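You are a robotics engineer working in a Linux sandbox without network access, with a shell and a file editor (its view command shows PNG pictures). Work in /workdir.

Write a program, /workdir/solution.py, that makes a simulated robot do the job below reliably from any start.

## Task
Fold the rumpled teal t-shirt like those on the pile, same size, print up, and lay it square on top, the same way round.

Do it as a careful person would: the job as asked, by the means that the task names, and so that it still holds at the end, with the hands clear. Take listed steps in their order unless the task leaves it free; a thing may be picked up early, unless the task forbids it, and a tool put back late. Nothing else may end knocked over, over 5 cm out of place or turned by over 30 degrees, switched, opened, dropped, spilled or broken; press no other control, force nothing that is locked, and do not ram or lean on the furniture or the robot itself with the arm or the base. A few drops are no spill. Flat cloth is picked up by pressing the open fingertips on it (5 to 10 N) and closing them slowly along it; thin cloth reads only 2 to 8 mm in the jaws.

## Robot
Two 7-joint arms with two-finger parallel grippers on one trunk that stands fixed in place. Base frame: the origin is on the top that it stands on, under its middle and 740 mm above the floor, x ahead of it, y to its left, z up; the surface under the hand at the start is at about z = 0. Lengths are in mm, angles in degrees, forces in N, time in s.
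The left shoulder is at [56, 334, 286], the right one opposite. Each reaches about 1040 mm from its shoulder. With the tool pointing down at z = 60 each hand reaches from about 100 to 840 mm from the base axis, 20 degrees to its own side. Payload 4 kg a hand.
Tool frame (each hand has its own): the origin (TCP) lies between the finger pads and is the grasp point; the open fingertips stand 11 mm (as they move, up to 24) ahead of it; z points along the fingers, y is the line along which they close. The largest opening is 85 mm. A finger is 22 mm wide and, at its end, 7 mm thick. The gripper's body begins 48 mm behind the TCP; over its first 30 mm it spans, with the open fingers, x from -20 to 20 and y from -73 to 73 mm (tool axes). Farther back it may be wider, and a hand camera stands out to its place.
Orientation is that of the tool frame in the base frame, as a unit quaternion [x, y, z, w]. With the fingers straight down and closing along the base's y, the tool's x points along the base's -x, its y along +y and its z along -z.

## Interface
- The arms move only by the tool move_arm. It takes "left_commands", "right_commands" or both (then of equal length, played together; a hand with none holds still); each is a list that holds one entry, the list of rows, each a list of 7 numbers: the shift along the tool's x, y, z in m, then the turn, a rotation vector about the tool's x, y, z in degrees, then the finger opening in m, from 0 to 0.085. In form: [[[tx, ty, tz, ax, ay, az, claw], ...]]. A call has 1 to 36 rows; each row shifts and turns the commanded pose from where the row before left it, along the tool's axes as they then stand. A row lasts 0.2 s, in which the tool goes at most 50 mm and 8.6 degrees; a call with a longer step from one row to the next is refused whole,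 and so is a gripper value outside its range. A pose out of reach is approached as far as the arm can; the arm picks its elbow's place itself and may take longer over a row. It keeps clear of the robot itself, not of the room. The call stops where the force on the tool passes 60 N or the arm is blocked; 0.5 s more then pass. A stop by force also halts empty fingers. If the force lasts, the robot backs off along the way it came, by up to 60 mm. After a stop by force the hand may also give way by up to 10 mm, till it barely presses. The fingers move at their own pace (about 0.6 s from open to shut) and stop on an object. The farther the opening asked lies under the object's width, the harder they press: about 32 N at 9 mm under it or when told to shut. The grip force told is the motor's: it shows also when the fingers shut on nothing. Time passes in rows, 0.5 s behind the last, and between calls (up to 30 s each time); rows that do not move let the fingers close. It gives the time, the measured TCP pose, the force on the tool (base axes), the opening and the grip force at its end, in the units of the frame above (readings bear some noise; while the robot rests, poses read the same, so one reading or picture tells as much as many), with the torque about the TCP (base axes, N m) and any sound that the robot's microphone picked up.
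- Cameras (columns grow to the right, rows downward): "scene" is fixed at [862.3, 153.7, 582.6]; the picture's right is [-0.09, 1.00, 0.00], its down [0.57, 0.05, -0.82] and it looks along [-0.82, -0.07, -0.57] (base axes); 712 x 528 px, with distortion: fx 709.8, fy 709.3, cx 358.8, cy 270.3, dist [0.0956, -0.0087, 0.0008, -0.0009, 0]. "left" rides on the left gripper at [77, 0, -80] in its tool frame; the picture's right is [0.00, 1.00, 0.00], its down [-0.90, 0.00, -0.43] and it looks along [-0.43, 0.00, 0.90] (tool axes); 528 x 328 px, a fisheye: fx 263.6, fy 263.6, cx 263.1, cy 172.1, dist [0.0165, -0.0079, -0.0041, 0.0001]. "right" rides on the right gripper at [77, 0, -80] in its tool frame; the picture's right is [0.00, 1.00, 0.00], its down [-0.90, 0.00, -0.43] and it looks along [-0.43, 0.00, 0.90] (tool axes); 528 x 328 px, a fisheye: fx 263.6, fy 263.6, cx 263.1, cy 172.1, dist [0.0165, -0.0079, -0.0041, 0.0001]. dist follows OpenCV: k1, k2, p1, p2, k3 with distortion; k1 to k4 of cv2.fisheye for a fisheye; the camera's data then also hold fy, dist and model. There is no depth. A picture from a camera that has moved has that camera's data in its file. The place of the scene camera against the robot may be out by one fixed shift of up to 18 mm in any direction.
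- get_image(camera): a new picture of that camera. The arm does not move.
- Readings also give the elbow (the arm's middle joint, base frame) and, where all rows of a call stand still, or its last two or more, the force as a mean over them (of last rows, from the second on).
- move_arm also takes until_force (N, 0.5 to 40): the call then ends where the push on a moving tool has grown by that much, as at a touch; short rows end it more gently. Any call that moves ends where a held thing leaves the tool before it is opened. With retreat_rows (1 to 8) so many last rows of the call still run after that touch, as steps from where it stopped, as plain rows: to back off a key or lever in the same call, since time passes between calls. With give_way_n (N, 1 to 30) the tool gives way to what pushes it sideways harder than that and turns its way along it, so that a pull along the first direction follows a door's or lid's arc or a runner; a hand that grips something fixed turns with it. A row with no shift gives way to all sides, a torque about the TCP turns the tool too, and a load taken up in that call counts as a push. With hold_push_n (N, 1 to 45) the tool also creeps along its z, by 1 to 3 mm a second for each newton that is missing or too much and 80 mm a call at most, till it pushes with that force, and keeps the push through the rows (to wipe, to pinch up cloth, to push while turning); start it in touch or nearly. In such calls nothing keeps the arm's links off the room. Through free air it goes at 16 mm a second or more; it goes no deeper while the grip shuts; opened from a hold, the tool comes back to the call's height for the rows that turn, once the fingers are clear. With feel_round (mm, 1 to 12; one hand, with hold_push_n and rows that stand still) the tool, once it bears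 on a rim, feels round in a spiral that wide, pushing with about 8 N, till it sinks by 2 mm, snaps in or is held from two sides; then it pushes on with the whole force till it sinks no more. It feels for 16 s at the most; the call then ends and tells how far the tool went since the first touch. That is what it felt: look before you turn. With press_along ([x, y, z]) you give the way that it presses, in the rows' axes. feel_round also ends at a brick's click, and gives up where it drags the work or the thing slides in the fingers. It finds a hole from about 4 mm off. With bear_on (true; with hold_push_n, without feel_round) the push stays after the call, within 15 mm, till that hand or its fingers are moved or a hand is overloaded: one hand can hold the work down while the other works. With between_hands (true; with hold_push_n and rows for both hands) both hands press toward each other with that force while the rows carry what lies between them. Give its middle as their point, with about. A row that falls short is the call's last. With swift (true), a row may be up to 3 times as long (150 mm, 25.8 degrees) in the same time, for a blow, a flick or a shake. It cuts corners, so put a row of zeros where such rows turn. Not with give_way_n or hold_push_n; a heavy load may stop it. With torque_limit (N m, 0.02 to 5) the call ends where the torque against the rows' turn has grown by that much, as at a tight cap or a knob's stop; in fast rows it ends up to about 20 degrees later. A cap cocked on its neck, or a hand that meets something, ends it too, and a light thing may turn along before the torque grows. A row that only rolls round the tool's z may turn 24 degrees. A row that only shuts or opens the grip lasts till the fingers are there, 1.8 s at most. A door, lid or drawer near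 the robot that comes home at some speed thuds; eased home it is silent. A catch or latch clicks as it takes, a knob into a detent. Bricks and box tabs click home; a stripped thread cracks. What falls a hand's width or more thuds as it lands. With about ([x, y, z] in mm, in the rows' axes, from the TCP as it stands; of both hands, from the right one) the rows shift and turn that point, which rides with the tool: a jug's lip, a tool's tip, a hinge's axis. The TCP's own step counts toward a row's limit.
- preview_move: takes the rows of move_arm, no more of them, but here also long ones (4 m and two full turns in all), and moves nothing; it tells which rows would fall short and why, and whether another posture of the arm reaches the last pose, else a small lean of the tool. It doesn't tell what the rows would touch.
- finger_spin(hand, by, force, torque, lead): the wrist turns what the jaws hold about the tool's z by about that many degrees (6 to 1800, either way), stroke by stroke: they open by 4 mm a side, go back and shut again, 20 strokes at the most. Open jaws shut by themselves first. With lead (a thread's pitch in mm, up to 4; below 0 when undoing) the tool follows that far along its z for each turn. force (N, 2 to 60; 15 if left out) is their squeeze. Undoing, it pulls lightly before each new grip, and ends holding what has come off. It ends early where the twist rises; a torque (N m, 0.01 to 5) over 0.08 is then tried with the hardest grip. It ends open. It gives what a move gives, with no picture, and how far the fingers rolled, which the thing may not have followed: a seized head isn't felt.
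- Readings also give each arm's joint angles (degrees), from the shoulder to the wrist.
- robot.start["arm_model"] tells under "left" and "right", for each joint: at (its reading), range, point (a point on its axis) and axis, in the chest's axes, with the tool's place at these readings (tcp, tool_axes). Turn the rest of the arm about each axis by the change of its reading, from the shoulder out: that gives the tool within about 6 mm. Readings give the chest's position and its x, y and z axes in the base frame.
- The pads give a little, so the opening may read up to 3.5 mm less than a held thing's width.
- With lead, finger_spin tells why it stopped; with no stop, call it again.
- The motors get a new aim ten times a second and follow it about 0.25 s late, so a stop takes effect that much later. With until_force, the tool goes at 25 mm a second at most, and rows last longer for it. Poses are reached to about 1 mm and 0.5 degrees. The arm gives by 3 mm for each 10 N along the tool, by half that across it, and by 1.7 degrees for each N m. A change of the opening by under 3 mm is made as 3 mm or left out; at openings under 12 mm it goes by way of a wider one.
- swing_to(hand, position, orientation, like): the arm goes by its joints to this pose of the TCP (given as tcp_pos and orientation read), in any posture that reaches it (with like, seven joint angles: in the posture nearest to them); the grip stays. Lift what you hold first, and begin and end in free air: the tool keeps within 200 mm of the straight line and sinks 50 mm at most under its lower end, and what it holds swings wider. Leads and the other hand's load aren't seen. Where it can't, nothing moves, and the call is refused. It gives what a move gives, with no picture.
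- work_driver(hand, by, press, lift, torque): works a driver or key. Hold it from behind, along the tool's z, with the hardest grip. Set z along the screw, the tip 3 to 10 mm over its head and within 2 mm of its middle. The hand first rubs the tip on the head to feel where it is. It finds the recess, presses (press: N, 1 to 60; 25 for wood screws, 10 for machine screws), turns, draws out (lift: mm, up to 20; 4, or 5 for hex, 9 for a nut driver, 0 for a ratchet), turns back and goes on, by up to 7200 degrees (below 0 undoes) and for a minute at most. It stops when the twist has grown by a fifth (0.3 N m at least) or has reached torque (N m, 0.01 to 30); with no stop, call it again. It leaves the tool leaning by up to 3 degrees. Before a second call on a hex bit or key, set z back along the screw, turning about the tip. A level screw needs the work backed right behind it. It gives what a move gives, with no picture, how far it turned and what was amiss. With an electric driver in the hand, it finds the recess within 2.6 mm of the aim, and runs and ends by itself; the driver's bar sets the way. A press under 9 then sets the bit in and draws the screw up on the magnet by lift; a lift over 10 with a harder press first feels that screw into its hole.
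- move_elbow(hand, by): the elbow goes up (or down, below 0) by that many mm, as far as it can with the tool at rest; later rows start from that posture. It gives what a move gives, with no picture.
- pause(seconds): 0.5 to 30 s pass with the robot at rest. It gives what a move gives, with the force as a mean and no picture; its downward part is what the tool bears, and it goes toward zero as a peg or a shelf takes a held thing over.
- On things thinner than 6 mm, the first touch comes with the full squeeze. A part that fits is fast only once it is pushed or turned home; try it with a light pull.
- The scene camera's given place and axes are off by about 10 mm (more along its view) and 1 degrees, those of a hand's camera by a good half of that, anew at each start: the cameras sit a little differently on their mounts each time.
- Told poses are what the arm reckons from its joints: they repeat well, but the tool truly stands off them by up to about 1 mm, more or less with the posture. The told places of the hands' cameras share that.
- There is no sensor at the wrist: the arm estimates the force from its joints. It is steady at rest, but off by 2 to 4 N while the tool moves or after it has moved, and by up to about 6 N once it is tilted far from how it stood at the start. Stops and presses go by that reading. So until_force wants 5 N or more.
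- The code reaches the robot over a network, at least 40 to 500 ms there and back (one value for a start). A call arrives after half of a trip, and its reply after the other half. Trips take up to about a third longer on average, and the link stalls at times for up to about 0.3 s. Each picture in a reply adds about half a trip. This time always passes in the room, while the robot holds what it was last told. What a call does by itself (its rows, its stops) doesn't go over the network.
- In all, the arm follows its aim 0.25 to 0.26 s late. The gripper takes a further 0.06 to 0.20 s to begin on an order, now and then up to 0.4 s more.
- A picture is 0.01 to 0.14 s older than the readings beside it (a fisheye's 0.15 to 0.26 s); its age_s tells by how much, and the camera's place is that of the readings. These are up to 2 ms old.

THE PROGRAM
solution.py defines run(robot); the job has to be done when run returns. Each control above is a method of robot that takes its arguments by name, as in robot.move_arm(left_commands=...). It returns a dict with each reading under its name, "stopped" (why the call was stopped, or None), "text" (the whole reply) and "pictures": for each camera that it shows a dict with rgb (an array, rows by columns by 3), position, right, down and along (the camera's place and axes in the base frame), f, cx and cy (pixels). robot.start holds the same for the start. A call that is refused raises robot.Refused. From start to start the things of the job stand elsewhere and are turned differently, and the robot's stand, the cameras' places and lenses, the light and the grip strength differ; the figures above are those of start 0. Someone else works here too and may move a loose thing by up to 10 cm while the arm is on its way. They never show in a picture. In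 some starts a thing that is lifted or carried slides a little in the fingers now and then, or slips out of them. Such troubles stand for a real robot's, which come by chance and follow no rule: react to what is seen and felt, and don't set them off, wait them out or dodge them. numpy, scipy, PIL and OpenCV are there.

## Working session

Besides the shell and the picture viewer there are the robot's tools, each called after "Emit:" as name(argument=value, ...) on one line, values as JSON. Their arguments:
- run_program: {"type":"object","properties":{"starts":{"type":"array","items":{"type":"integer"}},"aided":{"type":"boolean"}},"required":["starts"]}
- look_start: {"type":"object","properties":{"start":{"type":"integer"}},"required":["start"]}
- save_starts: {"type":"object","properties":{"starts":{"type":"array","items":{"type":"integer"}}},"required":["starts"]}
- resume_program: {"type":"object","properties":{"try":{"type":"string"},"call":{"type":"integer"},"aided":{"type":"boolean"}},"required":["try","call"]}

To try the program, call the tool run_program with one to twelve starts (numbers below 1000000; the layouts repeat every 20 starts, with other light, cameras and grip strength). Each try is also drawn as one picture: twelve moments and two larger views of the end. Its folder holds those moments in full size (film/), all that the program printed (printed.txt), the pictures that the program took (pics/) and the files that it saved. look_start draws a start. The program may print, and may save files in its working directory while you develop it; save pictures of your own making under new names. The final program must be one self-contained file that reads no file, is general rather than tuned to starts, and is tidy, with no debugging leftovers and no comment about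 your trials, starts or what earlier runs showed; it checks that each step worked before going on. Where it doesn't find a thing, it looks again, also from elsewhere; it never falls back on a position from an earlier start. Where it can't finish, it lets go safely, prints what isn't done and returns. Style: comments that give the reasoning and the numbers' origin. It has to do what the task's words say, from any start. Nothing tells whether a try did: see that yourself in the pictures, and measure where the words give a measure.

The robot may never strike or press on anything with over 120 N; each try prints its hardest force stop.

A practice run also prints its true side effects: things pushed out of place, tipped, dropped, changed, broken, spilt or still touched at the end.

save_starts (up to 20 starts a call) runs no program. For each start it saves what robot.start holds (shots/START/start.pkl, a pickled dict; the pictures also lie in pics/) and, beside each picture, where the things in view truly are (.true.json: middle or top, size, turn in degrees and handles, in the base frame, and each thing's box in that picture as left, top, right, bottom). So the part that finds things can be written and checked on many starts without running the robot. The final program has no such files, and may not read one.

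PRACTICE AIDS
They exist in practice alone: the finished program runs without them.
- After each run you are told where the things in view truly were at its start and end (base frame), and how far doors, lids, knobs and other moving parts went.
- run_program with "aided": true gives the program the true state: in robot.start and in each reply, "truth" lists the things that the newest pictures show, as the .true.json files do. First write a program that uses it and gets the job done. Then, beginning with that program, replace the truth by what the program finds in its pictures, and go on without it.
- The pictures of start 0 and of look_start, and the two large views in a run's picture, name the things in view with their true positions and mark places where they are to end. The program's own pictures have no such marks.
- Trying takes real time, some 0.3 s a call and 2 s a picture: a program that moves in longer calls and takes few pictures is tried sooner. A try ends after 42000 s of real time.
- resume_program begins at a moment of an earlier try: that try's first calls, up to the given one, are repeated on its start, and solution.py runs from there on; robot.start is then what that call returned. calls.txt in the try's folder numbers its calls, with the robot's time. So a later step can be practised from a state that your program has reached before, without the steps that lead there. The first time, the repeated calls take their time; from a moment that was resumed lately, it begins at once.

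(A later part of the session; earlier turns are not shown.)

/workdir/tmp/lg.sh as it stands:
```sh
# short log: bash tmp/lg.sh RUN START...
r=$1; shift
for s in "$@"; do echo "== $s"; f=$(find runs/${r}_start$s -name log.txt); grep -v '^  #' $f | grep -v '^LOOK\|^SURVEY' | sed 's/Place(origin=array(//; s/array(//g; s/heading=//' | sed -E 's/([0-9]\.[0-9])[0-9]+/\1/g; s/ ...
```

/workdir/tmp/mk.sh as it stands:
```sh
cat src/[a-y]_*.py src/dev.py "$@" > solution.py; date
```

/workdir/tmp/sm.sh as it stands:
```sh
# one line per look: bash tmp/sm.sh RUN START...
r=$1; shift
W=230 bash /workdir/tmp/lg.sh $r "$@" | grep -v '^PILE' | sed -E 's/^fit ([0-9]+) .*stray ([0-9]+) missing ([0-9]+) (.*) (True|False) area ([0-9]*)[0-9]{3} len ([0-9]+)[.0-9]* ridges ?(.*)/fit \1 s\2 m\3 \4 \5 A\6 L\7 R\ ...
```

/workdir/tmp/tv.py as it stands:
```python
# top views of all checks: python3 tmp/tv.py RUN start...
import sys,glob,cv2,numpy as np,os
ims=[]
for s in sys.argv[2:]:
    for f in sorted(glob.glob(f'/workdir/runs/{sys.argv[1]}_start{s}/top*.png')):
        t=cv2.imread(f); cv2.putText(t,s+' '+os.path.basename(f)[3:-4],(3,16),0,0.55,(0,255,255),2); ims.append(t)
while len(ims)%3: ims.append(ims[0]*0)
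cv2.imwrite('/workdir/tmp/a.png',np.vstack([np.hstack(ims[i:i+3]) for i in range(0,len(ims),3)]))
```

```bash
cd /workdir && cat tmp/t15.out; pgrep -af t15.py | head; sed -n '/^def slides/,/^class Pattern/p' src/g_ways.py; sed -n '/def rated/,/def rub_any/p' src/j_job.py
```

```text
0 | 7 271 [140. -32.] 12 15 | 7 119 [140.   0.] 342 7 | spread 11 lane 15 t 86
1 | 7 758 [76. 32.] 30 18 | 7 471 [172. 224.] 294 5 | spread 342 lane 35 t 94
2 | 7 452 [ 332. -416.] 102 11 | 7 364 [124. -96.] 330 9 | spread 58 lane 33 t 144
3 | 7 376 [ 220. -176.] 66 4 | 7 271 [236. 160.] 294 2 | spread 114 lane 17 t 171
4 | 7 185 [124.  32.] 18 11 | 7 168 [524. 144.] 210 8 | spread 34 lane 17 t 138
5 | 7 629 [ 172. -224.] 66 7 | 7 507 [220. 128.] 294 17 | spread 181 lane 20 t 120
6 | 7 550 [ 236. -144.] 84 5 | 7 320 [220. 208.] 294 2 | spread 156 lane 21 t 88
7 | 7 111 [156.  16.] 30 4 | 7 136 [252. 192.] 312 3 | spread 17 lane 16 t 86
8 | 7 263 [140.  32.] 36 8 | 7 246 [268. 256.] 300 3 | spread 31 lane 21 t 92
9 | 7 240 [124.  32.] 30 7 | 7 291 [444. 240.] 222 11 | spread 41 lane 21 t 81
10 | 7 192 [124.  16.] 24 5 | 7 154 [300. 224.] 294 2 | spread 52 lane 16 t 91
11 | 7 224 [156.  48.] 36 7 | 7 215 [284. 272.] 294 3 | spread 23 lane 20 t 89
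12 | 7 109 [188.  48.] 30 6 | 7 125 [460. 288.] 234 9 | spread 10 lane 16 t 85
13 | 7 580 [ 332. -416.] 102 51 | 7 395 [124. -96.] 330 12 | spread 18 lane 34 t 58
14 | 7 447 [ 252. -112.] 84 6 | 7 350 [204. 208.] 306 3 | spread 83 lane 24 t 87
15 | 7 1472 [412. 448.] 306 52 | 7 1229 [396. 448.] 306 53 | spread 182 lane 81 t 66
16 | 7 483 [ 252. -128.] 84 4 | 7 382 [188. 192.] 306 6 | spread 100 lane 25 t 89
17 | 7 138 [ 188. -112.] 0 5 | 7 38 [188.   0.] 336 2 | spread 4 lane 17 t 80
18 | 7 291 [ 284. -336.] 66 13 | 7 357 [ 572. -304.] 156 18 | spread 26 lane 22 t 57
19 | 7 112 [156.  16.] 30 4 | 7 131 [252. 192.] 312 3 | spread 21 lane 16 t 89
def slides(outline, place, site):
    """Ways to draw a flat shape from one place to another by two spots on its leading side, best first."""
    points, normals = trace(outline, 20.0)
    spots = points - 28 * normals
    spots = spots[spatial.distance.cdist(spots, points).min(1) > 24]
    starts, ends = place.world(spots), site.world(spots)
    way = unit((ends - starts).mean(0))
    # The two hands need 130 mm between them.
    crowded = np.where(spatial.distance.cdist(starts, starts) < 130, np.inf, 0.0)
    for fan in (0.7, 0.35, 1.5):
        leads = np.add.outer(*(starts @ (way + s * fan * left_of(way)) for s in (1, -1))) - crowded
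        pair = list(np.unravel_index(np.argmax(leads), leads.shape))
        yield rub_grips(starts[pair], ends[pair], (0.5, 0.5))


class Pattern:
    def rated(self, sites, done):
        """The first few sites at which the next fold can be done, best first."""
        found = []
        for count, (cost, site) in enumerate(itertools.islice(sites, 48)):
            key = (*site.origin, site.heading, *done)
            if key not in self.sites:
                self.sites[key] = site_cost(site, done, self.table, self.pattern)
            if np.isfinite(self.sites[key]):
                found.append((cost + 6 * self.sites[key], site))
            if len(found) >= (7 if count < 16 else 2):
                break
        return sorted(found, key=lambda entry: entry[0])

    def lay_flat(self, cloth, fit, side, to):
        """Lift the shirt by the sleeve and the hem of one side and trail it out where it is to be folded, with
        those corners on the side 'to' of it. If that is its other side, it has been turned over."""
        bites = [(pick, fit.place.heading + 90 * side) for pick in fit.side_picks(side)]
        if min(self.table.room(pick + 40 * toward(out), 25.0) for pick, out in bites) < 0:
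            return False
        # A site that costs over 1000 is a hand's width short of room or reach. With one side folded in, the shirt needs 160 mm less.
        for tucked in ([], [to]):
            sites = self.rated(fold_sites(self.table, self.pattern, tucked, lambda place: 0.0, 45.0, to), tucked)
            if sites and sites[0][0] < 1000:
                break
        plan, site = self.begin_at(sites, lambda site: self.pattern.lay(bites, cloth.middle, site, to, bool(tucked), self.gap()), 7)
        if plan:
            # How smooth it comes to lie depends on how the hands lean there. If it takes many lays, other sites get their turn.
            self.table.worn.append((site, 30.0))
            self.where = site.world((LENGTH / 2, 0))
            self.handle(plan)
            self.tucked = tucked
        return plan is not None

    def rub_any(self, options):
```

```bash
cd /workdir && bash tmp/mk.sh dev/hook.py && python3 -c "import solution" && rm -rf tmp/src_028 && cp -r src tmp/src_028 && wc -l solution.py
```

```text
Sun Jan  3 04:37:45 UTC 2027
1730 solution.py
```

Emit:
run_program(starts=[58,78,98,75,95,115,82,102,73,61,65,57], aided=true)

```text
start 58: the program ran to its end; ended at 2592 s after 779 calls; force stops 0; side effects: none; picture: runs/028_start58/film.png
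truly, at the start (base frame, mm): toddler t-shirt middle [210.0, 70.0, 26.0], its own corners (two of the hem, then the upper outer ends) [[191.0, 70.0, 1.0], [243.0, 29.0, 1.0], [276.0, 3.0, 5.0], [122.0, 116.0, 1.0]], the middle of its top edge [251.0, -37.0, 1.0], 24% lying open
truly, at the end (base frame, mm): toddler t-shirt middle [366.0, -163.0, 6.0], its own corners (two of the hem, then the upper outer ends) [[409.0, -436.0, 4.0], [456.0, -153.0, 7.0], [127.0, -46.0, 14.0], [599.0, -138.0, 12.0]], the middle of its top edge [380.0, 4.0, 2.0], 70% lying open

start 78: the program ran to its end; ended at 2569 s after 773 calls; force stops 0; side effects: none; picture: runs/028_start78/film.png
truly, at the start (base frame, mm): toddler t-shirt middle [210.0, 70.0, 26.0], its own corners (two of the hem, then the upper outer ends) [[191.0, 70.0, 1.0], [243.0, 29.0, 1.0], [276.0, 3.0, 5.0], [122.0, 116.0, 1.0]], the middle of its top edge [251.0, -37.0, 1.0], 24% lying open
truly, at the end (base frame, mm): toddler t-shirt middle [336.0, -233.0, 7.0], its own corners (two of the hem, then the upper outer ends) [[391.0, -448.0, 15.0], [351.0, -452.0, 19.0], [370.0, -110.0, 18.0], [258.0, -137.0, 14.0]], the middle of its top edge [297.0, -42.0, 2.0], 51% lying open

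start 98: the program ran to its end; ended at 2526 s after 774 calls; force stops 0; side effects: none; picture: runs/028_start98/film.png
truly, at the start (base frame, mm): toddler t-shirt middle [210.0, 70.0, 26.0], its own corners (two of the hem, then the upper outer ends) [[191.0, 70.0, 1.0], [243.0, 29.0, 1.0], [276.0, 3.0, 5.0], [122.0, 116.0, 1.0]], the middle of its top edge [251.0, -37.0, 1.0], 24% lying open
truly, at the end (base frame, mm): toddler t-shirt middle [319.0, -137.0, 7.0], its own corners (two of the hem, then the upper outer ends) [[158.0, -1.0, 7.0], [182.0, 39.0, 11.0], [354.0, -257.0, 12.0], [441.0, -165.0, 17.0]], the middle of its top edge [468.0, -266.0, 2.0], 51% lying open

start 75: the program ran to its end; ended at 1306 s after 459 calls; force stops 0; side effects: none; picture: runs/028_start75/film.png
truly, at the start (base frame, mm): toddler t-shirt middle [168.0, -49.0, 26.0], its own corners (two of the hem, then the upper outer ends) [[160.0, -32.0, 1.0], [144.0, -97.0, 1.0], [135.0, -138.0, 5.0], [171.0, 50.0, 1.0]], the middle of its top edge [89.0, -133.0, 1.0], 24% lying open; folded toddler t-shirt middle [273.0, 187.0, 52.0], turned 58.0 degrees; folded toddler t-shirt middle [262.0, 193.0, 31.0], turned 59.0 degrees; folded toddler t-shirt middle [263.0, 184.0, 10.0], turned 56.0 degrees
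truly, at the end (base frame, mm): toddler t-shirt middle [277.0, 177.0, 77.0], its own corners (two of the hem, then the upper outer ends) [[183.0, 183.0, 66.0], [293.0, 252.0, 84.0], [188.0, 160.0, 82.0], [268.0, 253.0, 79.0]], the middle of its top edge [176.0, 239.0, 64.0], 27% lying open; size sign middle [191.0, 544.0, 45.0], turned 45.0 degrees

start 95: the program ran to its end; ended at 1973 s after 725 calls; force stops 0; side effects: none; picture: runs/028_start95/film.png
truly, at the start (base frame, mm): toddler t-shirt middle [168.0, -49.0, 26.0], its own corners (two of the hem, then the upper outer ends) [[160.0, -32.0, 1.0], [144.0, -97.0, 1.0], [135.0, -138.0, 5.0], [171.0, 50.0, 1.0]], the middle of its top edge [89.0, -133.0, 1.0], 24% lying open; folded toddler t-shirt middle [273.0, 188.0, 52.0], turned 58.0 degrees; folded toddler t-shirt middle [262.0, 193.0, 31.0], turned 59.0 degrees; folded toddler t-shirt middle [263.0, 184.0, 10.0], turned 56.0 degrees
truly, at the end (base frame, mm): toddler t-shirt middle [462.0, 388.0, 12.0], its own corners (two of the hem, then the upper outer ends) [[367.0, 518.0, 15.0], [377.0, 580.0, 3.0], [518.0, 524.0, 5.0], [398.0, 213.0, 8.0]], the middle of its top edge [594.0, 285.0, 6.0], 49% lying open; size sign middle [191.0, 545.0, 45.0], turned 45.0 degrees

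start 115: the program ran to its end; ended at 1904 s after 699 calls; force stops 0; side effects: none; picture: runs/028_start115/film.png
truly, at the start (base frame, mm): toddler t-shirt middle [168.0, -49.0, 26.0], its own corners (two of the hem, then the upper outer ends) [[160.0, -32.0, 1.0], [144.0, -97.0, 1.0], [135.0, -138.0, 5.0], [171.0, 50.0, 1.0]], the middle of its top edge [89.0, -133.0, 1.0], 24% lying open; folded toddler t-shirt middle [273.0, 188.0, 52.0], turned 58.0 degrees; folded toddler t-shirt middle [262.0, 193.0, 31.0], turned 59.0 degrees; folded toddler t-shirt middle [263.0, 184.0, 10.0], turned 56.0 degrees
truly, at the end (base frame, mm): toddler t-shirt middle [477.0, 377.0, 5.0], its own corners (two of the hem, then the upper outer ends) [[220.0, 371.0, 2.0], [314.0, 514.0, 15.0], [581.0, 305.0, 13.0], [468.0, 153.0, 15.0]], the middle of its top edge [662.0, 315.0, 2.0], 75% lying open; size sign middle [191.0, 545.0, 45.0], turned 45.0 degrees

start 82: the program ran to its end; ended at 2342 s after 726 calls; force stops 0; side effects: none; picture: runs/028_start82/film.png
truly, at the start (base frame, mm): toddler t-shirt middle [371.0, -247.0, 26.0], its own corners (two of the hem, then the upper outer ends) [[352.0, -249.0, 1.0], [407.0, -287.0, 1.0], [442.0, -310.0, 5.0], [280.0, -209.0, 1.0]], the middle of its top edge [420.0, -352.0, 1.0], 24% lying open; folded toddler t-shirt middle [364.0, 133.0, 52.0], turned 62.0 degrees; folded toddler t-shirt middle [358.0, 135.0, 31.0], turned 63.0 degrees; folded toddler t-shirt middle [361.0, 128.0, 10.0], turned 60.0 degrees
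truly, at the end (base frame, mm): toddler t-shirt middle [370.0, 129.0, 76.0], its own corners (two of the hem, then the upper outer ends) [[270.0, 103.0, 66.0], [318.0, 197.0, 65.0], [309.0, 125.0, 84.0], [375.0, 191.0, 73.0]], the middle of its top edge [258.0, 189.0, 59.0], 30% lying open

start 102: the program ran to its end; ended at 766 s after 257 calls; force stops 0; side effects: none; picture: runs/028_start102/film.png
truly, at the start (base frame, mm): toddler t-shirt middle [371.0, -247.0, 26.0], its own corners (two of the hem, then the upper outer ends) [[352.0, -249.0, 1.0], [407.0, -287.0, 1.0], [442.0, -310.0, 5.0], [280.0, -209.0, 1.0]], the middle of its top edge [420.0, -352.0, 1.0], 24% lying open; folded toddler t-shirt middle [364.0, 133.0, 52.0], turned 62.0 degrees; folded toddler t-shirt middle [358.0, 135.0, 31.0], turned 63.0 degrees; folded toddler t-shirt middle [361.0, 128.0, 10.0], turned 60.0 degrees
truly, at the end (base frame, mm): toddler t-shirt middle [371.0, 128.0, 75.0], its own corners (two of the hem, then the upper outer ends) [[271.0, 135.0, 67.0], [320.0, 225.0, 69.0], [308.0, 96.0, 79.0], [364.0, 202.0, 78.0]], the middle of its top edge [269.0, 189.0, 64.0], 28% lying open

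start 73: the program ran to its end; ended at 841 s after 277 calls; force stops 0; side effects: none; picture: runs/028_start73/film.png
truly, at the start (base frame, mm): toddler t-shirt middle [401.0, -206.0, 26.0], its own corners (two of the hem, then the upper outer ends) [[384.0, -197.0, 1.0], [410.0, -259.0, 1.0], [427.0, -298.0, 5.0], [346.0, -124.0, 1.0]], the middle of its top edge [385.0, -320.0, 1.0], 24% lying open; folded toddler t-shirt middle [334.0, 139.0, 52.0], turned 105.0 degrees; folded toddler t-shirt middle [323.0, 136.0, 31.0], turned 106.0 degrees; folded toddler t-shirt middle [330.0, 131.0, 10.0], turned 103.0 degrees
truly, at the end (base frame, mm): toddler t-shirt middle [346.0, 141.0, 75.0], its own corners (two of the hem, then the upper outer ends) [[280.0, 76.0, 67.0], [253.0, 201.0, 70.0], [319.0, 77.0, 83.0], [282.0, 185.0, 81.0]], the middle of its top edge [227.0, 112.0, 64.0], 29% lying open

start 61: the program ran to its end; ended at 1035 s after 338 calls; force stops 0; side effects: none; picture: runs/028_start61/film.png
truly, at the start (base frame, mm): toddler t-shirt middle [292.0, 15.0, 26.0], its own corners (two of the hem, then the upper outer ends) [[279.0, 29.0, 1.0], [283.0, -38.0, 1.0], [287.0, -80.0, 5.0], [267.0, 110.0, 1.0]], the middle of its top edge [240.0, -88.0, 1.0], 24% lying open; folded toddler t-shirt middle [536.0, 292.0, 52.0], turned 37.0 degrees; folded toddler t-shirt middle [535.0, 305.0, 31.0], turned 38.0 degrees; folded toddler t-shirt middle [536.0, 298.0, 10.0], turned 36.0 degrees
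truly, at the end (base frame, mm): toddler t-shirt middle [549.0, 284.0, 75.0], its own corners (two of the hem, then the upper outer ends) [[476.0, 335.0, 67.0], [531.0, 359.0, 71.0], [490.0, 303.0, 86.0], [572.0, 352.0, 83.0]], the middle of its top edge [475.0, 375.0, 65.0], 27% lying open; size sign middle [332.0, 686.0, 45.0], turned 45.0 degrees

start 65: the program ran to its end; ended at 845 s after 285 calls; force stops 0; side effects: none; picture: runs/028_start65/film.png
truly, at the start (base frame, mm): toddler t-shirt middle [349.0, -6.0, 26.0], its own corners (two of the hem, then the upper outer ends) [[341.0, 11.0, 1.0], [327.0, -54.0, 1.0], [318.0, -95.0, 5.0], [351.0, 93.0, 1.0]], the middle of its top edge [271.0, -90.0, 1.0], 24% lying open; folded toddler t-shirt middle [531.0, 169.0, 52.0], turned 27.0 degrees; folded toddler t-shirt middle [531.0, 180.0, 31.0], turned 28.0 degrees; folded toddler t-shirt middle [528.0, 170.0, 10.0], turned 26.0 degrees
truly, at the end (base frame, mm): toddler t-shirt middle [536.0, 158.0, 75.0], its own corners (two of the hem, then the upper outer ends) [[465.0, 212.0, 67.0], [532.0, 241.0, 68.0], [467.0, 178.0, 79.0], [555.0, 225.0, 81.0]], the middle of its top edge [485.0, 272.0, 64.0], 28% lying open; size sign middle [367.0, 580.0, 45.0], turned 45.0 degrees

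start 57: the program ran to its end; ended at 852 s after 255 calls; force stops 0; side effects: none; picture: runs/028_start57/film.png
truly, at the start (base frame, mm): toddler t-shirt middle [436.0, 61.0, 26.0], its own corners (two of the hem, then the upper outer ends) [[417.0, 65.0, 1.0], [459.0, 13.0, 1.0], [486.0, -20.0, 5.0], [360.0, 124.0, 1.0]], the middle of its top edge [452.0, -53.0, 1.0], 24% lying open; folded toddler t-shirt middle [377.0, 374.0, 52.0], turned 90.0 degrees; folded toddler t-shirt middle [365.0, 376.0, 31.0], turned 91.0 degrees; folded toddler t-shirt middle [373.0, 372.0, 10.0], turned 88.0 degrees
truly, at the end (base frame, mm): toddler t-shirt middle [396.0, 371.0, 75.0], its own corners (two of the hem, then the upper outer ends) [[304.0, 320.0, 71.0], [320.0, 403.0, 71.0], [354.0, 315.0, 85.0], [364.0, 432.0, 72.0]], the middle of its top edge [274.0, 362.0, 64.0], 28% lying open; size sign middle [0.0, 470.0, 45.0], turned 90.0 degrees
```

```bash
cd /workdir && bash tmp/sm.sh 028 58 78 98 75 | cut -c1-2300
```

```text
== 58 f271 >draw_out@40 f309 >spread@58 f701 >lay_flat@76 fit 1234 s216 m188 R16892 >stroke@94 fit 1275 s20 m0 R916 >fold@111 fold[1] 1185 s 0 m0 >fold@128 fold[1,-1] 1006 s 8 m0 >slide@148 fold[1,-1] 1017 s 40 m0 >slide@168 fold[1,-1] 990 s 56 m24 >slide@188 fold[1,-1] 1061 s 8 m0 >slide@208 fold[1,-1] 1037 s 16 m0 ref >slide@234 fold[1,-1] 1028 s 8 m0 ref >slide@260 fold[1,-1] 988 s 20 m72 >slide@280 fold[1,-1] 1060 s 12 m0 >slide@300 fold[1,-1] 1049 s 0 m0 the folds did not come off f412 >draw_out@327 a pinch came up short f429 >draw_out@343 f367 >spread@361 f516 >lay_flat@379 fit 1397 s8 m0 UP R13588 >lay_flat@397 fit 1203 s28 m3004 R12820 >stroke@415 fit 1187 s0 m1584 R4944 >stroke@432 fit 1173 s40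 m2088 R12368 >stroke@449 fit 1196 s0 m2264 R5192 >stroke@466 fit 1256 s0 m2248 R3624 >stroke@483 fit 1134 s8 m3316 R5056 >lay_flat@500 fit 1377 s0 m0 R2188 >fold@518 fold[1] 1235 s 0 m0 >fold@535 fold[1,-1] 1062 s 0 m0 >slide@555 fold[1,-1] 1062 s 0 m0 >slide@578 fold[1,-1] 997 s 96 m0 >slide@595 fold[1,-1] 1014 s 0 m0 >slide@612 fold[1,-1] 1026 s 0 m0 >slide@629 fold[1,-1] 1018 s 0 m0 >slide@649 fold[1,-1] 979 s 4 m0 >slide@669 fold[1,-1] 986 s 52 m0 >slide@686 fold[1,-1] 1044 s 0 m0 the folds did not come off f392 >draw_out@713 f413 >spread@731 f373 >draw_out@749 f415 >spread@767 CAPPED
== 78 f269 >draw_out@40 f327 >spread@58 f736 >lay_flat@76 fit 1228 s240 m0 R768 >fold@94 fold[1] 1094 s 52 m24 >fold@111 fold[1,-1] 1038 s 44 m0 >slide@131 fold[1,-1] 1038 s 124 m0 >slide@151 fold[1,-1] 1015 s 180 m12 >slide@171 fold[1,-1] 1039 s 80 m52 >slide@188 fold[1,-1] 1044 s 24 m16 ref >slide@214 fold[1,-1] 1053 s 60 m0 >slide@234 fold[1,-1] 1039 s 188 m0 >slide@257 fold[1,-1] 1044 s 104 m0 >slide@277 fold[1,-1] 1042 s 96 m0 the folds did not come off f396 >draw_out@304 a pinch came up short f415 >draw_out@320 f300 >spread@338 f541 >lay_flat@356 fit 1118 s540 m576 R8148 >stroke@374 fit 1358 s100 m0 R2748 >fold@391 fold[1] 1247 s 0 m0 >slide@408 fold[1] 1179 s 0 m0 >fold@425 fold[1,-1] 1039 s 0 m0 >slide@442 fold[1,-1] 1023 s 76 m0 >slide@462 fold[1,-1] 1045 s 0 m0 >slide@482 fold[1,-1] 1063 s 0 m0 >slide@505 fold[1,-1] 925 s 0 m88 >slide@522 fold[1,-1] 945 s 0 m92 ref >slide@549 fold[1,-1] 1043 s 0 m0 ref >slide@574 fold[1,-1] 1030 s 12 m0 the folds did not come off f429 >draw_out@601 f293 >spread@619 f532 >lay_flat@637 f898 >lay_flat@655 a pinch came up short f837 >lay_flat@671 fit 1119 s212 m1308 R6360 >stroke@689 fit 1183 s48 m1516 R188 >lay_flat@706 fit 1303 s516 m0 R5124 >stroke@724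 fit 1278 s592 m0 R1868 >fold@741 fold[1] 1241 s 0 m0 >fold@758 CAPPED
== 98 f265 >draw_out@40 f330 >spread@58 f717 >lay_flat@76 fit 1271 s292 m0 R1248 >fold@94 fold[1] 966 s 148 m844 >fold@111 fold[1,-1] 1018 s 112 m0 >slide@128 fold[1,-1] 979 s 196 m0 >slide@148 fold[1,-1] 997 s 60 m0 >slide@165 fold[1,-1] 967 s 224 m0 >slide@185 fold[1,-1] 1003 s 72 m0 >slide@205 fold[1,-1] 976 s 16 m0 ref >slide@235 fold[1,-1] 971 s 68 m0 >slide@255 fold[1,-1] 709 s 200 m844 ref >slide@281 fold[1,-1] 1039 s 0 m52 the folds did not come off f468 >draw_out@308 f301 >spread@326 f700 >lay_flat@344 fit 1133 s0 m5420 UP R6656 >lay_flat@362 fit 1196 s0 m2276 R16976 >stroke@380 fit 1239 s0 m568 R6596 >stroke@397 fit 1147 s36 m1608 R15544 >stroke@414 fit 1367 s0 m0 R2480 >fold@431 fold[1] 1204 s 8 m0 >fold@448 fold[1,-1] 961 s 0 m336 >slide@468 fold[1,-1] 741 s 244 m1140 >slide@488 fold[1,-1] 806 s 96 m660 >slide@508 fold[1,-1] 978 s 0 m84 >slide@528 fold[1,-1] 1048 s 0 m8 >slide@548 fold[1,-1] 1011 s 0 m92 >slide@568 fold[1,-1] 960 s 0 m176 ref >slide@589 fold[1,-1] 980 s 0 m120 >slide@609 fold[1,-1] 999 s 0 m64 the folds did not come off f404 >draw_out@636 f341 >spread@654 f461 >draw_out@672 f232 >spread@690 f795 >lay_flat@708 fit 1417 s0 m0 R3860 >fold@726 fold[1] 1227 s 0 m0 >fold@743 fold[1,-1] 1063 s 0 m0 >slide@760 CAPPED
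== 75 f267 >draw_out@40 f425 >spread@58 f796 >lay_flat@76 fit 841 s32 m4312 R7920 >stroke@94 fit 870 s64 m3436 R2532 >stroke@111 fit 1024 s0 m1028 R3324 >stroke@128 fit 817 s696 m2932 R2040 >draw_out@145 f257 >spread@163 f765 >lay_flat@181 f721 >lay_flat@199 fit 1062 s0 m940 R4252 >lay_flat@217 fit 860 s0 m4928 R9732 >draw_out@235 f347 >spread@253 a pinch came up short f361 >spread@269 f795 >draw_out@287 f378 >spread@305 f688 >lay_flat@323 fit 818 s8 m7828 R10712 >stroke@341 fit 1008 s0 m2332 R6496 >stroke@358 fit 889 s0 m3404 R8712 >stroke@375 fit 1107 s0 m764 R4432 >fold@392 fold[1,-1] 790 s 0 m1588 >fold@412 packet 219x173 skew -2.6 -0.5 >stack@440 CHECK 92 0.9 [ 6.8 -0.4 -0.2 0.1] 0.9 -1.7 [-22.5 4.6] T [[74,47],[18,-70],[58,64],[39,-57]] 102 The shirt lies folded on the pile. 
```

```bash
cd /workdir && grep -n "SURVEY\|PILE\|^fold\|HANDLE slide\|REFUSED\|preview_move" runs/028_start58/log.txt | sed -n '1,2p;8,48p' | cut -c1-250
```

```text
28:PILE Box(origin=array([-85.3, 193.3]), heading=-118.2374496459961, length=223.8704376220703, width=185.71849060058594, top=57.0)
29:SURVEY Box(origin=array([-85.3, 193.3]), heading=-118.2374496459961, length=223.8704376220703, width=185.71849060058594, top=57.0) [213.7  65.1] {'left': array([ 1.9,  1.9, -4.4, -0.3, -0.2, -0.1]), 'right': array([ 8.4,  0.3,  6. , -0. ,  0.1,  0
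144:fold [1] 1185 Place(origin=array([ 595.8, -355.8]), heading=148.46798141318354) stray 0.0 missing 0.0
147:  #128 preview_move every row is in reach
164:fold [1, -1] 1006 Place(origin=array([ 596.7, -359.8]), heading=147.86567989117952) stray 8.0 missing 0.0
167:  #145 preview_move left hand would fall short: row 18 (row 18: the arm would meet the robot's body; short by 157.0 mm and 12.0 degrees; no clear posture reaches the last pose from here) right hand would fall short: row 9 (row 9: the arm would me
170:  #148 preview_move every row is in reach
171:HANDLE slide call 148 0.0 0.0 {'left': ([291.0, -109.0], [257.0, -1.0, 0.0]), 'right': ([412.0, -172.0], [380.0, -60.0, 0.0])}
187:fold [1, -1] 1017 Place(origin=array([ 568.9, -250.1]), heading=148.24301575535105) stray 40.0 missing 0.0
190:  #165 preview_move left hand would fall short: row 18 (row 18: the arm would meet the robot's body; short by 146.0 mm and 13.0 degrees; no clear posture reaches the last pose from here)
193:  #168 preview_move every row is in reach
194:HANDLE slide call 168 0.1 0.0 {'right': ([208.0, -99.0], [188.0, -10.0, 0.0]), 'left': ([315.0, -21.0], [313.0, 35.0, 0.0])}
210:fold [1, -1] 990 Place(origin=array([ 517.7, -238.9]), heading=136.96267139049527) stray 56.0 missing 24.0
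213:  #185 preview_move left hand would fall short: row 18 (row 18: the arm would meet the robot's body; short by 157.0 mm and 14.0 degrees; no clear posture reaches the last pose from here)
216:  #188 preview_move every row is in reach
217:HANDLE slide call 188 0.2 0.1 {'right': ([226.0, -51.0], [220.0, -7.0, 0.0]), 'left': ([282.0, 71.0], [309.0, 93.0, 0.0])}
233:fold [1, -1] 1061 Place(origin=array([ 480.6, -241.1]), heading=127.97487184476677) stray 8.0 missing 0.0
236:  #205 preview_move left hand would fall short: row 18 (row 18: the arm would meet the robot's body; short by 157.0 mm and 13.0 degrees; no clear posture reaches the last pose from here)
239:  #208 preview_move every row is in reach
240:HANDLE slide call 208 0.0 0.0 {'right': ([410.0, -243.0], [343.0, -273.0, 0.0]), 'left': ([195.0, 26.0], [199.0, 40.0, 0.0])}
256:fold [1, -1] 1037 Place(origin=array([ 414.1, -285.3]), heading=114.04074998397734) stray 16.0 missing 0.0
259:  #225 preview_move right hand would fall short: row 17, 18 (row 17: the arm would meet the robot's body; short by 12.0 mm and 0.0 degrees; no clear posture reaches the last pose from here)
260:   REFUSED swing_to it found no way there; nothing moved
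261:   REFUSED swing_to it found no way there; nothing moved
267:  #231 preview_move left hand would fall short: row 18 (row 18: the arm would meet the robot's body; short by 155.0 mm and 14.0 degrees; no clear posture reaches the last pose from here) right hand would fall short: row 8 (row 8: the arm would me
270:  #234 preview_move every row is in reach
271:HANDLE slide call 234 0.2 0.0 {'right': ([345.0, -270.0], [255.0, -269.0, 0.0]), 'left': ([201.0, 42.0], [215.0, 74.0, 0.0])}
287:fold [1, -1] 1028 Place(origin=array([ 316.1, -303.1]), heading=96.00624320784145) stray 8.0 missing 0.0
290:  #251 preview_move right hand would fall short: row 17, 18 (row 17: the arm would meet the robot's body; short by 11.0 mm and 0.0 degrees; no clear posture reaches the last pose from here)
291:   REFUSED swing_to it found no way there; nothing moved
292:   REFUSED swing_to it found no way there; nothing moved
298:  #257 preview_move left hand would fall short: row 18 (row 18: the arm would meet the robot's body; short by 149.0 mm and 18.0 degrees; no clear posture reaches the last pose from here) right hand would fall short: row 8 (row 8: the arm would me
301:  #260 preview_move every row is in reach
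302:HANDLE slide call 260 0.1 0.0 {'left': ([215.0, 75.0], [272.0, 119.0, 0.0]), 'right': ([342.0, 38.0], [382.0, 44.0, 0.0])}
318:fold [1, -1] 988 Place(origin=array([ 292.2, -280.2]), heading=84.30577338080916) stray 20.0 missing 72.0
321:  #277 preview_move right hand would fall short: row 17, 18 (row 17: the arm would meet the robot's body; short by 8.0 mm and 0.0 degrees; no clear posture reaches the last pose from here)
324:  #280 preview_move every row is in reach
325:HANDLE slide call 280 1.1 0.1 {'left': ([361.0, -170.0], [381.0, -282.0, 0.0]), 'right': ([250.0, -248.0], [262.0, -347.0, 0.0])}
341:fold [1, -1] 1060 Place(origin=array([ 303.8, -380.2]), heading=80.25394971301984) stray 12.0 missing 0.0
344:  #297 preview_move left hand would fall short: row 18 (row 18: the arm would meet the robot's body; short by 160.0 mm and 16.0 degrees; no clear posture reaches the last pose from here; it does with the tool turned by [25.0, -13.0, -9.0] degrees
347:  #300 preview_move every row is in reach
348:HANDLE slide call 300 0.0 0.0 {'left': ([419.0, -2.0], [507.0, -21.0, 0.0]), 'right': ([407.0, -138.0], [448.0, -144.0, 0.0])}
364:fold [1, -1] 1049 Place(origin=array([ 300.7, -359.1]), heading=67.30589557781828) stray 0.0 missing 0.0
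```

```bash
cd /workdir && bash tmp/sm.sh 028 95 115 82 102 73 61 65 57 | cut -c1-2000
```

```text
== 95 f267 >draw_out@40 f351 >spread@58 f689 >lay_flat@76 a pinch came up short f674 >lay_flat@92 a pinch came up short f693 >draw_out@108 f337 >draw_out@126 f368 >spread@144 f668 >draw_out@162 a pinch came up short f672 >draw_out@178 f307 >spread@196 f352 >draw_out@214 f299 >spread@232 f689 >lay_flat@250 fit 1108 s0 m296 R6944 >stroke@268 fit 1031 s196 m0 R1512 >fold@285 fold[1,-1] 979 s 0 m0 >fold@305 a pinch came up short fold[1,-1] 972 s 0 m48 >fold@324 a pinch came up short fold[1,-1] 948 s 0 m112 >fold@343 a pinch came up short fold[1,-1] 949 s 0 m112 >slide@362 fold[1,-1] 924 s 8 m68 >fold@382 packet 231x185 skew -0.9 -2.1 >stack@410 CHECK 88 0.9 [14.5 9.2 9.8 9.4] 0.8 1.4 [-22.2 11.1] T [[63,44],[29,-69],[46,38],[16,-55]] 96 the shirt does not lie square on the pile the shirt is not to be seen on the table >take_off@469 f273 >draw_out@487 f317 >spread@505 f801 >lay_flat@523 fit 1065 s0 m1648 R6996 >stroke@541 fit 1066 s0 m732 R3764 >fold@558 fold[1,-1] 954 s 0 m808 >fold@578 packet 232x192 skew -5.5 -1.3 >stack@606 CHECK 88 0.9 [19.6 14.3 11.7 15.2] 0.8 3.7 [-18.4 3.8] T [[43,81],[28,-110],[63,50],[38,-28]] 98 the shirt does not lie square on the pile the shirt is not to be seen on the table >take_off@665 f246 >draw_out@683 a pinch came up short f239 >draw_out@699 f350 >draw_out@717 CAPPED
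== 115 f253 >draw_out@40 f322 >spread@58 f654 >lay_flat@76 a pinch came up short f635 >draw_out@92 f463 >spread@110 f822 >draw_out@128 a pinch came up short f854 >draw_out@144 f322 >spread@162 f634 >lay_flat@180 fit 859 s0 m3476 R12588 >stroke@198 fit 960 s0 m1256 R5952 >stroke@215 fit 1159 s0 m436 R3420 >stroke@232 fit 1055 s180 m504 R1648 >fold@249 fold[1,-1] 898 s 0 m1528 >fold@269 a pinch came up short fold[1,-1] 819 s 0 m1784 >fold@288 packet 226x189 skew 8.9 -0.6 the folded shirt is not square f329 >draw_out@326 a pinch came up short f315 >draw_out@342 f314 >draw_out@360 f394 >spread@378 f854 >lay_flat@396 f745 >lay_flat@414 f750 >lay_flat@432 a pinch came up short f723 >lay_flat@448 a pinch came up short f685 >lay_flat@464 a pinch came up short f656 >draw_out@480 f281 >spread@498 f707 >lay_flat@516 f637 >draw_out@534 f314 >spread@552 f755 >draw_out@570 a pinch came up short f747 >draw_out@586 f294 >spread@604 f485 >lay_flat@622 fit 924 s0 m1944 R11096 >stroke@640 fit 800 s4 m4620 R >stroke@657 fit 866 s0 m3808 R5796 >stroke@674 fit 870 s24 m1992 R7228 >lay_flat@691 CAPPED
== 82 f269 >draw_out@40 f287 >spread@58 f630 >draw_out@76 f428 >spread@94 f968 >lay_flat@112 fit 1340 s308 m0 R1448 >fold@130 fold[1] 1227 s 72 m0 >fold@147 fold[1,-1] 1055 s 0 m0 >fold@167 packet 217x187 skew -8.9 -1.6 the folded shirt is not square f334 >draw_out@205 f341 >draw_out@223 f264 >spread@241 f717 >lay_flat@265 fit 955 s0 m8488 R13980 >lay_flat@289 fit 1044 s632 m3592 R13588 >stroke@307 fit 1174 s88 m1612 R7768 >stroke@324 fit 1197 s108 m2140 R5896 >stroke@341 fit 1245 s16 m344 R4316 >stroke@358 fit 1280 s4 m0 R2988 >fold@375 fold[1] 1125 s 100 m44 >fold@392 fold[1,-1] 1047 s 0 m0 >fold@412 packet 220x186 skew 6 2.7 >stack@440 CHECK 84 0.9 [ 2.9 -1.7 13.7 23.5] 0.8 -6.6 [-33.2 -10. ]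 T [[61,50],[58,-66],[31,32],[19,-69]] 95 the shirt does not lie square on the pile the shirt is not to be seen on the table >take_off@499 f288 >draw_out@517 f397 >spread@535 f683 >lay_flat@553 fit 1082 s0 m6852 R13364 >stroke@571 fit 1084 s0 m6544 R10880 >stroke@588 fit 1221 s196 m1080 R4372 >stroke@605 fit 1138 s24 m468 R3536 >fold@622 fold[1] 1076 s 404 m0 >fold@639 fold[1,-1] 998 s 28 m0 >slide@659 fold[1,-1] 975 s 4 m0 >fold@679 packet 220x192 skew 0.3 -0.5 >stack@707 CHECK 88 0.9 [16.3 6.2 -1.2 12.2] 0.8 -1.1 [-20.3 -1.4] T [[71,68],[71,-37],[46,31],[18,-58]] 99 The shirt lies folded on the pile.
== 102 f271 >draw_out@40 f359 >spread@58 f588 >draw_out@76 f470 >spread@94 f885 >lay_flat@112 fit 1236 s568 m0 R28 >fold@130 fold[1] 1136 s 372 m0 >fold@147 fold[1,-1] 1005 s 4 m20 ref >slide@174 fold[1,-1] 987 s 40 m60 ref >fold@198 packet 215x176 skew -0.1 -1.2 ref >stack@230 CHECK 86 0.9 [9.2 1.3 0.8 2.1] 0.9 -1.8 [-28.2 3. ] T [[86,39],[83,-63],[35,57],[34,-63]] 95 The shirt lies folded on the pile.
== 73 f262 >draw_out@40 f396 >draw_out@58 f303 >spread@76 f426 >draw_out@94 f342 >spread@112 f797 >lay_flat@130 fit 1264 s0 m812 R9856 >stroke@148 fit 1354 s0 m4 R2436 >fold@165 fold[1] 1158 s 0 m4 >fold@182 fold[1,-1] 960 s 28 m40 ref >slide@206 fold[1,-1] 962 s 20 m20 >fold@226 packet 223x183 skew 1.7 0.7 >stack@254 CHECK 84 0.9 [5.2 3.2 5.7 4.7] 0.9 1.5 [-22.8 1.4] T [[70,45],[62,-83],[32,54],[39,-60]] 94 The shirt lies folded on the pile.
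== 61 f263 >draw_out@40 f329 >spread@58 f378 >draw_out@76 f262 >spread@94 f288 >draw_out@112 f383 >lay_flat@130 f404 >draw_out@148 f270 >spread@166 f771 >lay_flat@184 f857 >lay_flat@202 fit 1055 s332 m4888 R9416 >stroke@220 fit 1187 s32 m1384 R4464 >stroke@237 fit 1227 s8 m836 R2876 >fold@254 fold[1] 1117 s 92 m388 >fold@271 fold[1,-1] 973 s 132 m244 >fold@291 packet 219x180 skew 5.3 -1.3 >stack@319 CHECK 82 0.9 [ 0.8 -1.6 5.6 13.8] 0.9 -2.1 [-24.6 1. ] T [[73,21],[58,-37],[39,30],[27,-65]] 96 The shirt lies folded on the pile.
== 65 f263 >draw_out@40 f334 >spread@58 f588 >lay_flat@76 f672 >lay_flat@94 f582 >draw_out@112 f472 >spread@130 f789 >lay_flat@148 fit 949 s48 m7116 R16432 >lay_flat@166 fit 1222 s192 m1416 R12732 >stroke@184 fit 1355 s0 m0 R1412 >fold@201 fold[1] 1147 s 8 m0 >fold@218 fold[1,-1] 1018 s 16 m0 >fold@238 packet 226x175 skew 1.6 0.6 >stack@266 CHECK 88 0.9 [ 8.8 -0.3 4.9 3. ] 0.9 -1.5 [-24.2 -3.2] T [[69,39],[64,-34],[38,53],[40,-47]] 94 The shirt lies folded on the pile.
== 57 f266 >draw_out@40 f331 >draw_out@58 f316 >spread@76 f631 >lay_flat@94 fit 1121 s0 m2444 R15164 >lay_flat@112 fit 1150 s0 m740 R16896 >stroke@130 fit 1287 s0 m548 R14380 >lay_flat@147 fit 1305 s292 m0 R2636 >fold@165 fold[1] 1214 s 20 m0 >fold@182 fold[1,-1] 1007 s 0 m36 ref >fold@206 packet 220x178 skew -1.3 1.1 >stack@234 CHECK 86 0.9 [4.2 4.2 7.8 0.2] 0.9 1.7 [-34. 8.3] T [[74,52],[58,-31],[24,57],[14,-60]] 95 The shirt lies folded on the pile. 
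```

```bash
cd /workdir && python3 tmp/tv.py 028 75 95 82 102 73 61 65 57; grep -h "preview_move.*fall short" runs/028_start58/log.txt runs/028_start78/log.txt | sed -E 's/; (no clear|another)[^)]*\)/)/g; s/the arm would meet//g; s/ hand would fall short//g' | cut -c1-200 | head -30; cat runs/027_start38/log.txt | grep '^A' | head -20
```

```text
  #145 preview_move left: row 18 (row 18:  the robot's body; short by 157.0 mm and 12.0 degrees) right: row 9 (row 9:  the other arm; short by 126.0 mm and 8.0 degrees)
  #165 preview_move left: row 18 (row 18:  the robot's body; short by 146.0 mm and 13.0 degrees)
  #185 preview_move left: row 18 (row 18:  the robot's body; short by 157.0 mm and 14.0 degrees)
  #205 preview_move left: row 18 (row 18:  the robot's body; short by 157.0 mm and 13.0 degrees)
  #225 preview_move right: row 17, 18 (row 17:  the robot's body; short by 12.0 mm and 0.0 degrees)
  #231 preview_move left: row 18 (row 18:  the robot's body; short by 155.0 mm and 14.0 degrees) right: row 8 (row 8:  the other arm; short by 9.0 mm and 1.0 degrees)
  #251 preview_move right: row 17, 18 (row 17:  the robot's body; short by 11.0 mm and 0.0 degrees)
  #257 preview_move left: row 18 (row 18:  the robot's body; short by 149.0 mm and 18.0 degrees) right: row 8 (row 8:  the other arm; short by 10.0 mm and 1.0 degrees)
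  #277 preview_move right: row 17, 18 (row 17:  the robot's body; short by 8.0 mm and 0.0 degrees)
  #297 preview_move left: row 18 (row 18:  the robot's body; short by 160.0 mm and 16.0 degrees) right: row 8, 9 (row 8:  the other arm; short by 22.0 mm and 1.0 degrees)
  #552 preview_move right: row 17, 18 (row 17:  the robot's body; short by 11.0 mm and 0.0 degrees)
  #572 preview_move right: row 17, 18 (row 17:  the robot's body; short by 12.0 mm and 0.0 degrees)
  #575 preview_move right: row 17, 18 (row 17:  the robot's body; short by 7.0 mm and 0.0 degrees)
  #646 preview_move right: row 17, 18 (row 17:  the robot's body; short by 8.0 mm and 0.0 degrees)
  #666 preview_move right: row 17, 18 (row 17:  the robot's body; short by 4.0 mm and 0.0 degrees)
  #128 preview_move left: row 9, 18 (row 9:  the other arm; short by 30.0 mm and 3.0 degrees) right: row 9 (row 9:  the other arm; short by 124.0 mm and 9.0 degrees)
  #148 preview_move left: row 18 (row 18:  the robot's body; short by 156.0 mm and 17.0 degrees) right: row 8 (row 8:  the other arm; short by 12.0 mm and 1.0 degrees)
  #168 preview_move left: row 17, 18 (row 17:  the robot's body; short by 4.0 mm and 0.0 degrees)
  #205 preview_move right: row 17, 18 (row 17:  the robot's body; short by 11.0 mm and 0.0 degrees)
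  #211 preview_move left: row 18 (row 18:  the robot's body; short by 157.0 mm and 12.0 degrees)
  #231 preview_move left: row 18 (row 18:  the robot's body; short by 155.0 mm and 12.0 degrees) right: row 8, 9 (row 8:  the other arm; short by 26.0 mm and 2.0 degrees)
  #251 preview_move right: row 16, 17, 18 (row 16:  the robot's body; short by 25.0 mm and 17.0 degrees)
  #254 preview_move right: row 17, 18 (row 17:  the robot's body; short by 9.0 mm and 0.0 degrees)
  #274 preview_move left: row 8, 18 (row 8:  the other arm; short by 13.0 mm and 1.0 degrees) right: row 8 (row 8:  the other arm; short by 13.0 mm and 1.0 degrees)
  #459 preview_move right: row 17, 18 (row 17:  the robot's body; short by 12.0 mm and 0.0 degrees)
  #479 preview_move left: row 8 (row 8:  the robot's body; short by 11.0 mm and 1.0 degrees) right: row 17, 18 (row 17:  the robot's body; short by 11.0 mm and 0.0 degrees)
  #499 preview_move left: row 8, 9, 10, 11, 17 (row 8:  the robot's body; short by 23.0 mm and 1.0 degrees) right: row 10, 14 (row 10:  the other arm; short by 83.0 mm and 5.0 degrees)
  #502 preview_move right: row 16, 17, 18 (row 16:  the robot's body; short by 7.0 mm and 4.0 degrees)
  #539 preview_move left: row 8 (row 8:  the robot's body; short by 31.0 mm and 1.0 degrees) right: row 16, 17, 18 (row 16:  the robot's body; short by 23.0 mm and 14.0 degrees)
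  #542 preview_move right: row 17, 18 (row 17:  the robot's body; short by 10.0 mm and 0.0 degrees)
A -30.0 0.0 (0, 25) None None ok
A -30.0 0.0 (-15, 25) None None ok
A -30.0 0.0 (-25, 25) None None ok
A -30.0 0.0 (-35, 25) None None ok
A -30.0 0.0 (-45, 25) None None ok
A -30.0 0.0 (-55, 25) None None ok
A -30.0 0.0 (-25, 15) 25 107 the arm would meet the robot's body
A -30.0 0.0 (-40, 15) 35 105 the arm would meet the robot's body
A -30.0 0.0 (-25, 35) None None ok
A -30.0 0.0 (-40, 35) None None ok
A -70.0 0.0 (0, 25) None None ok
A -70.0 0.0 (-15, 25) None None ok
A -70.0 0.0 (-25, 25) None None ok
A -70.0 0.0 (-35, 25) None None ok
A -70.0 0.0 (-45, 25) None None ok
A -70.0 0.0 (-55, 25) None None ok
A -70.0 0.0 (-25, 15) 35 105 the arm would meet the robot's body
A -70.0 0.0 (-40, 15) None None ok
A -70.0 0.0 (-25, 35) None None ok
A -70.0 0.0 (-40, 35) None None ok
```

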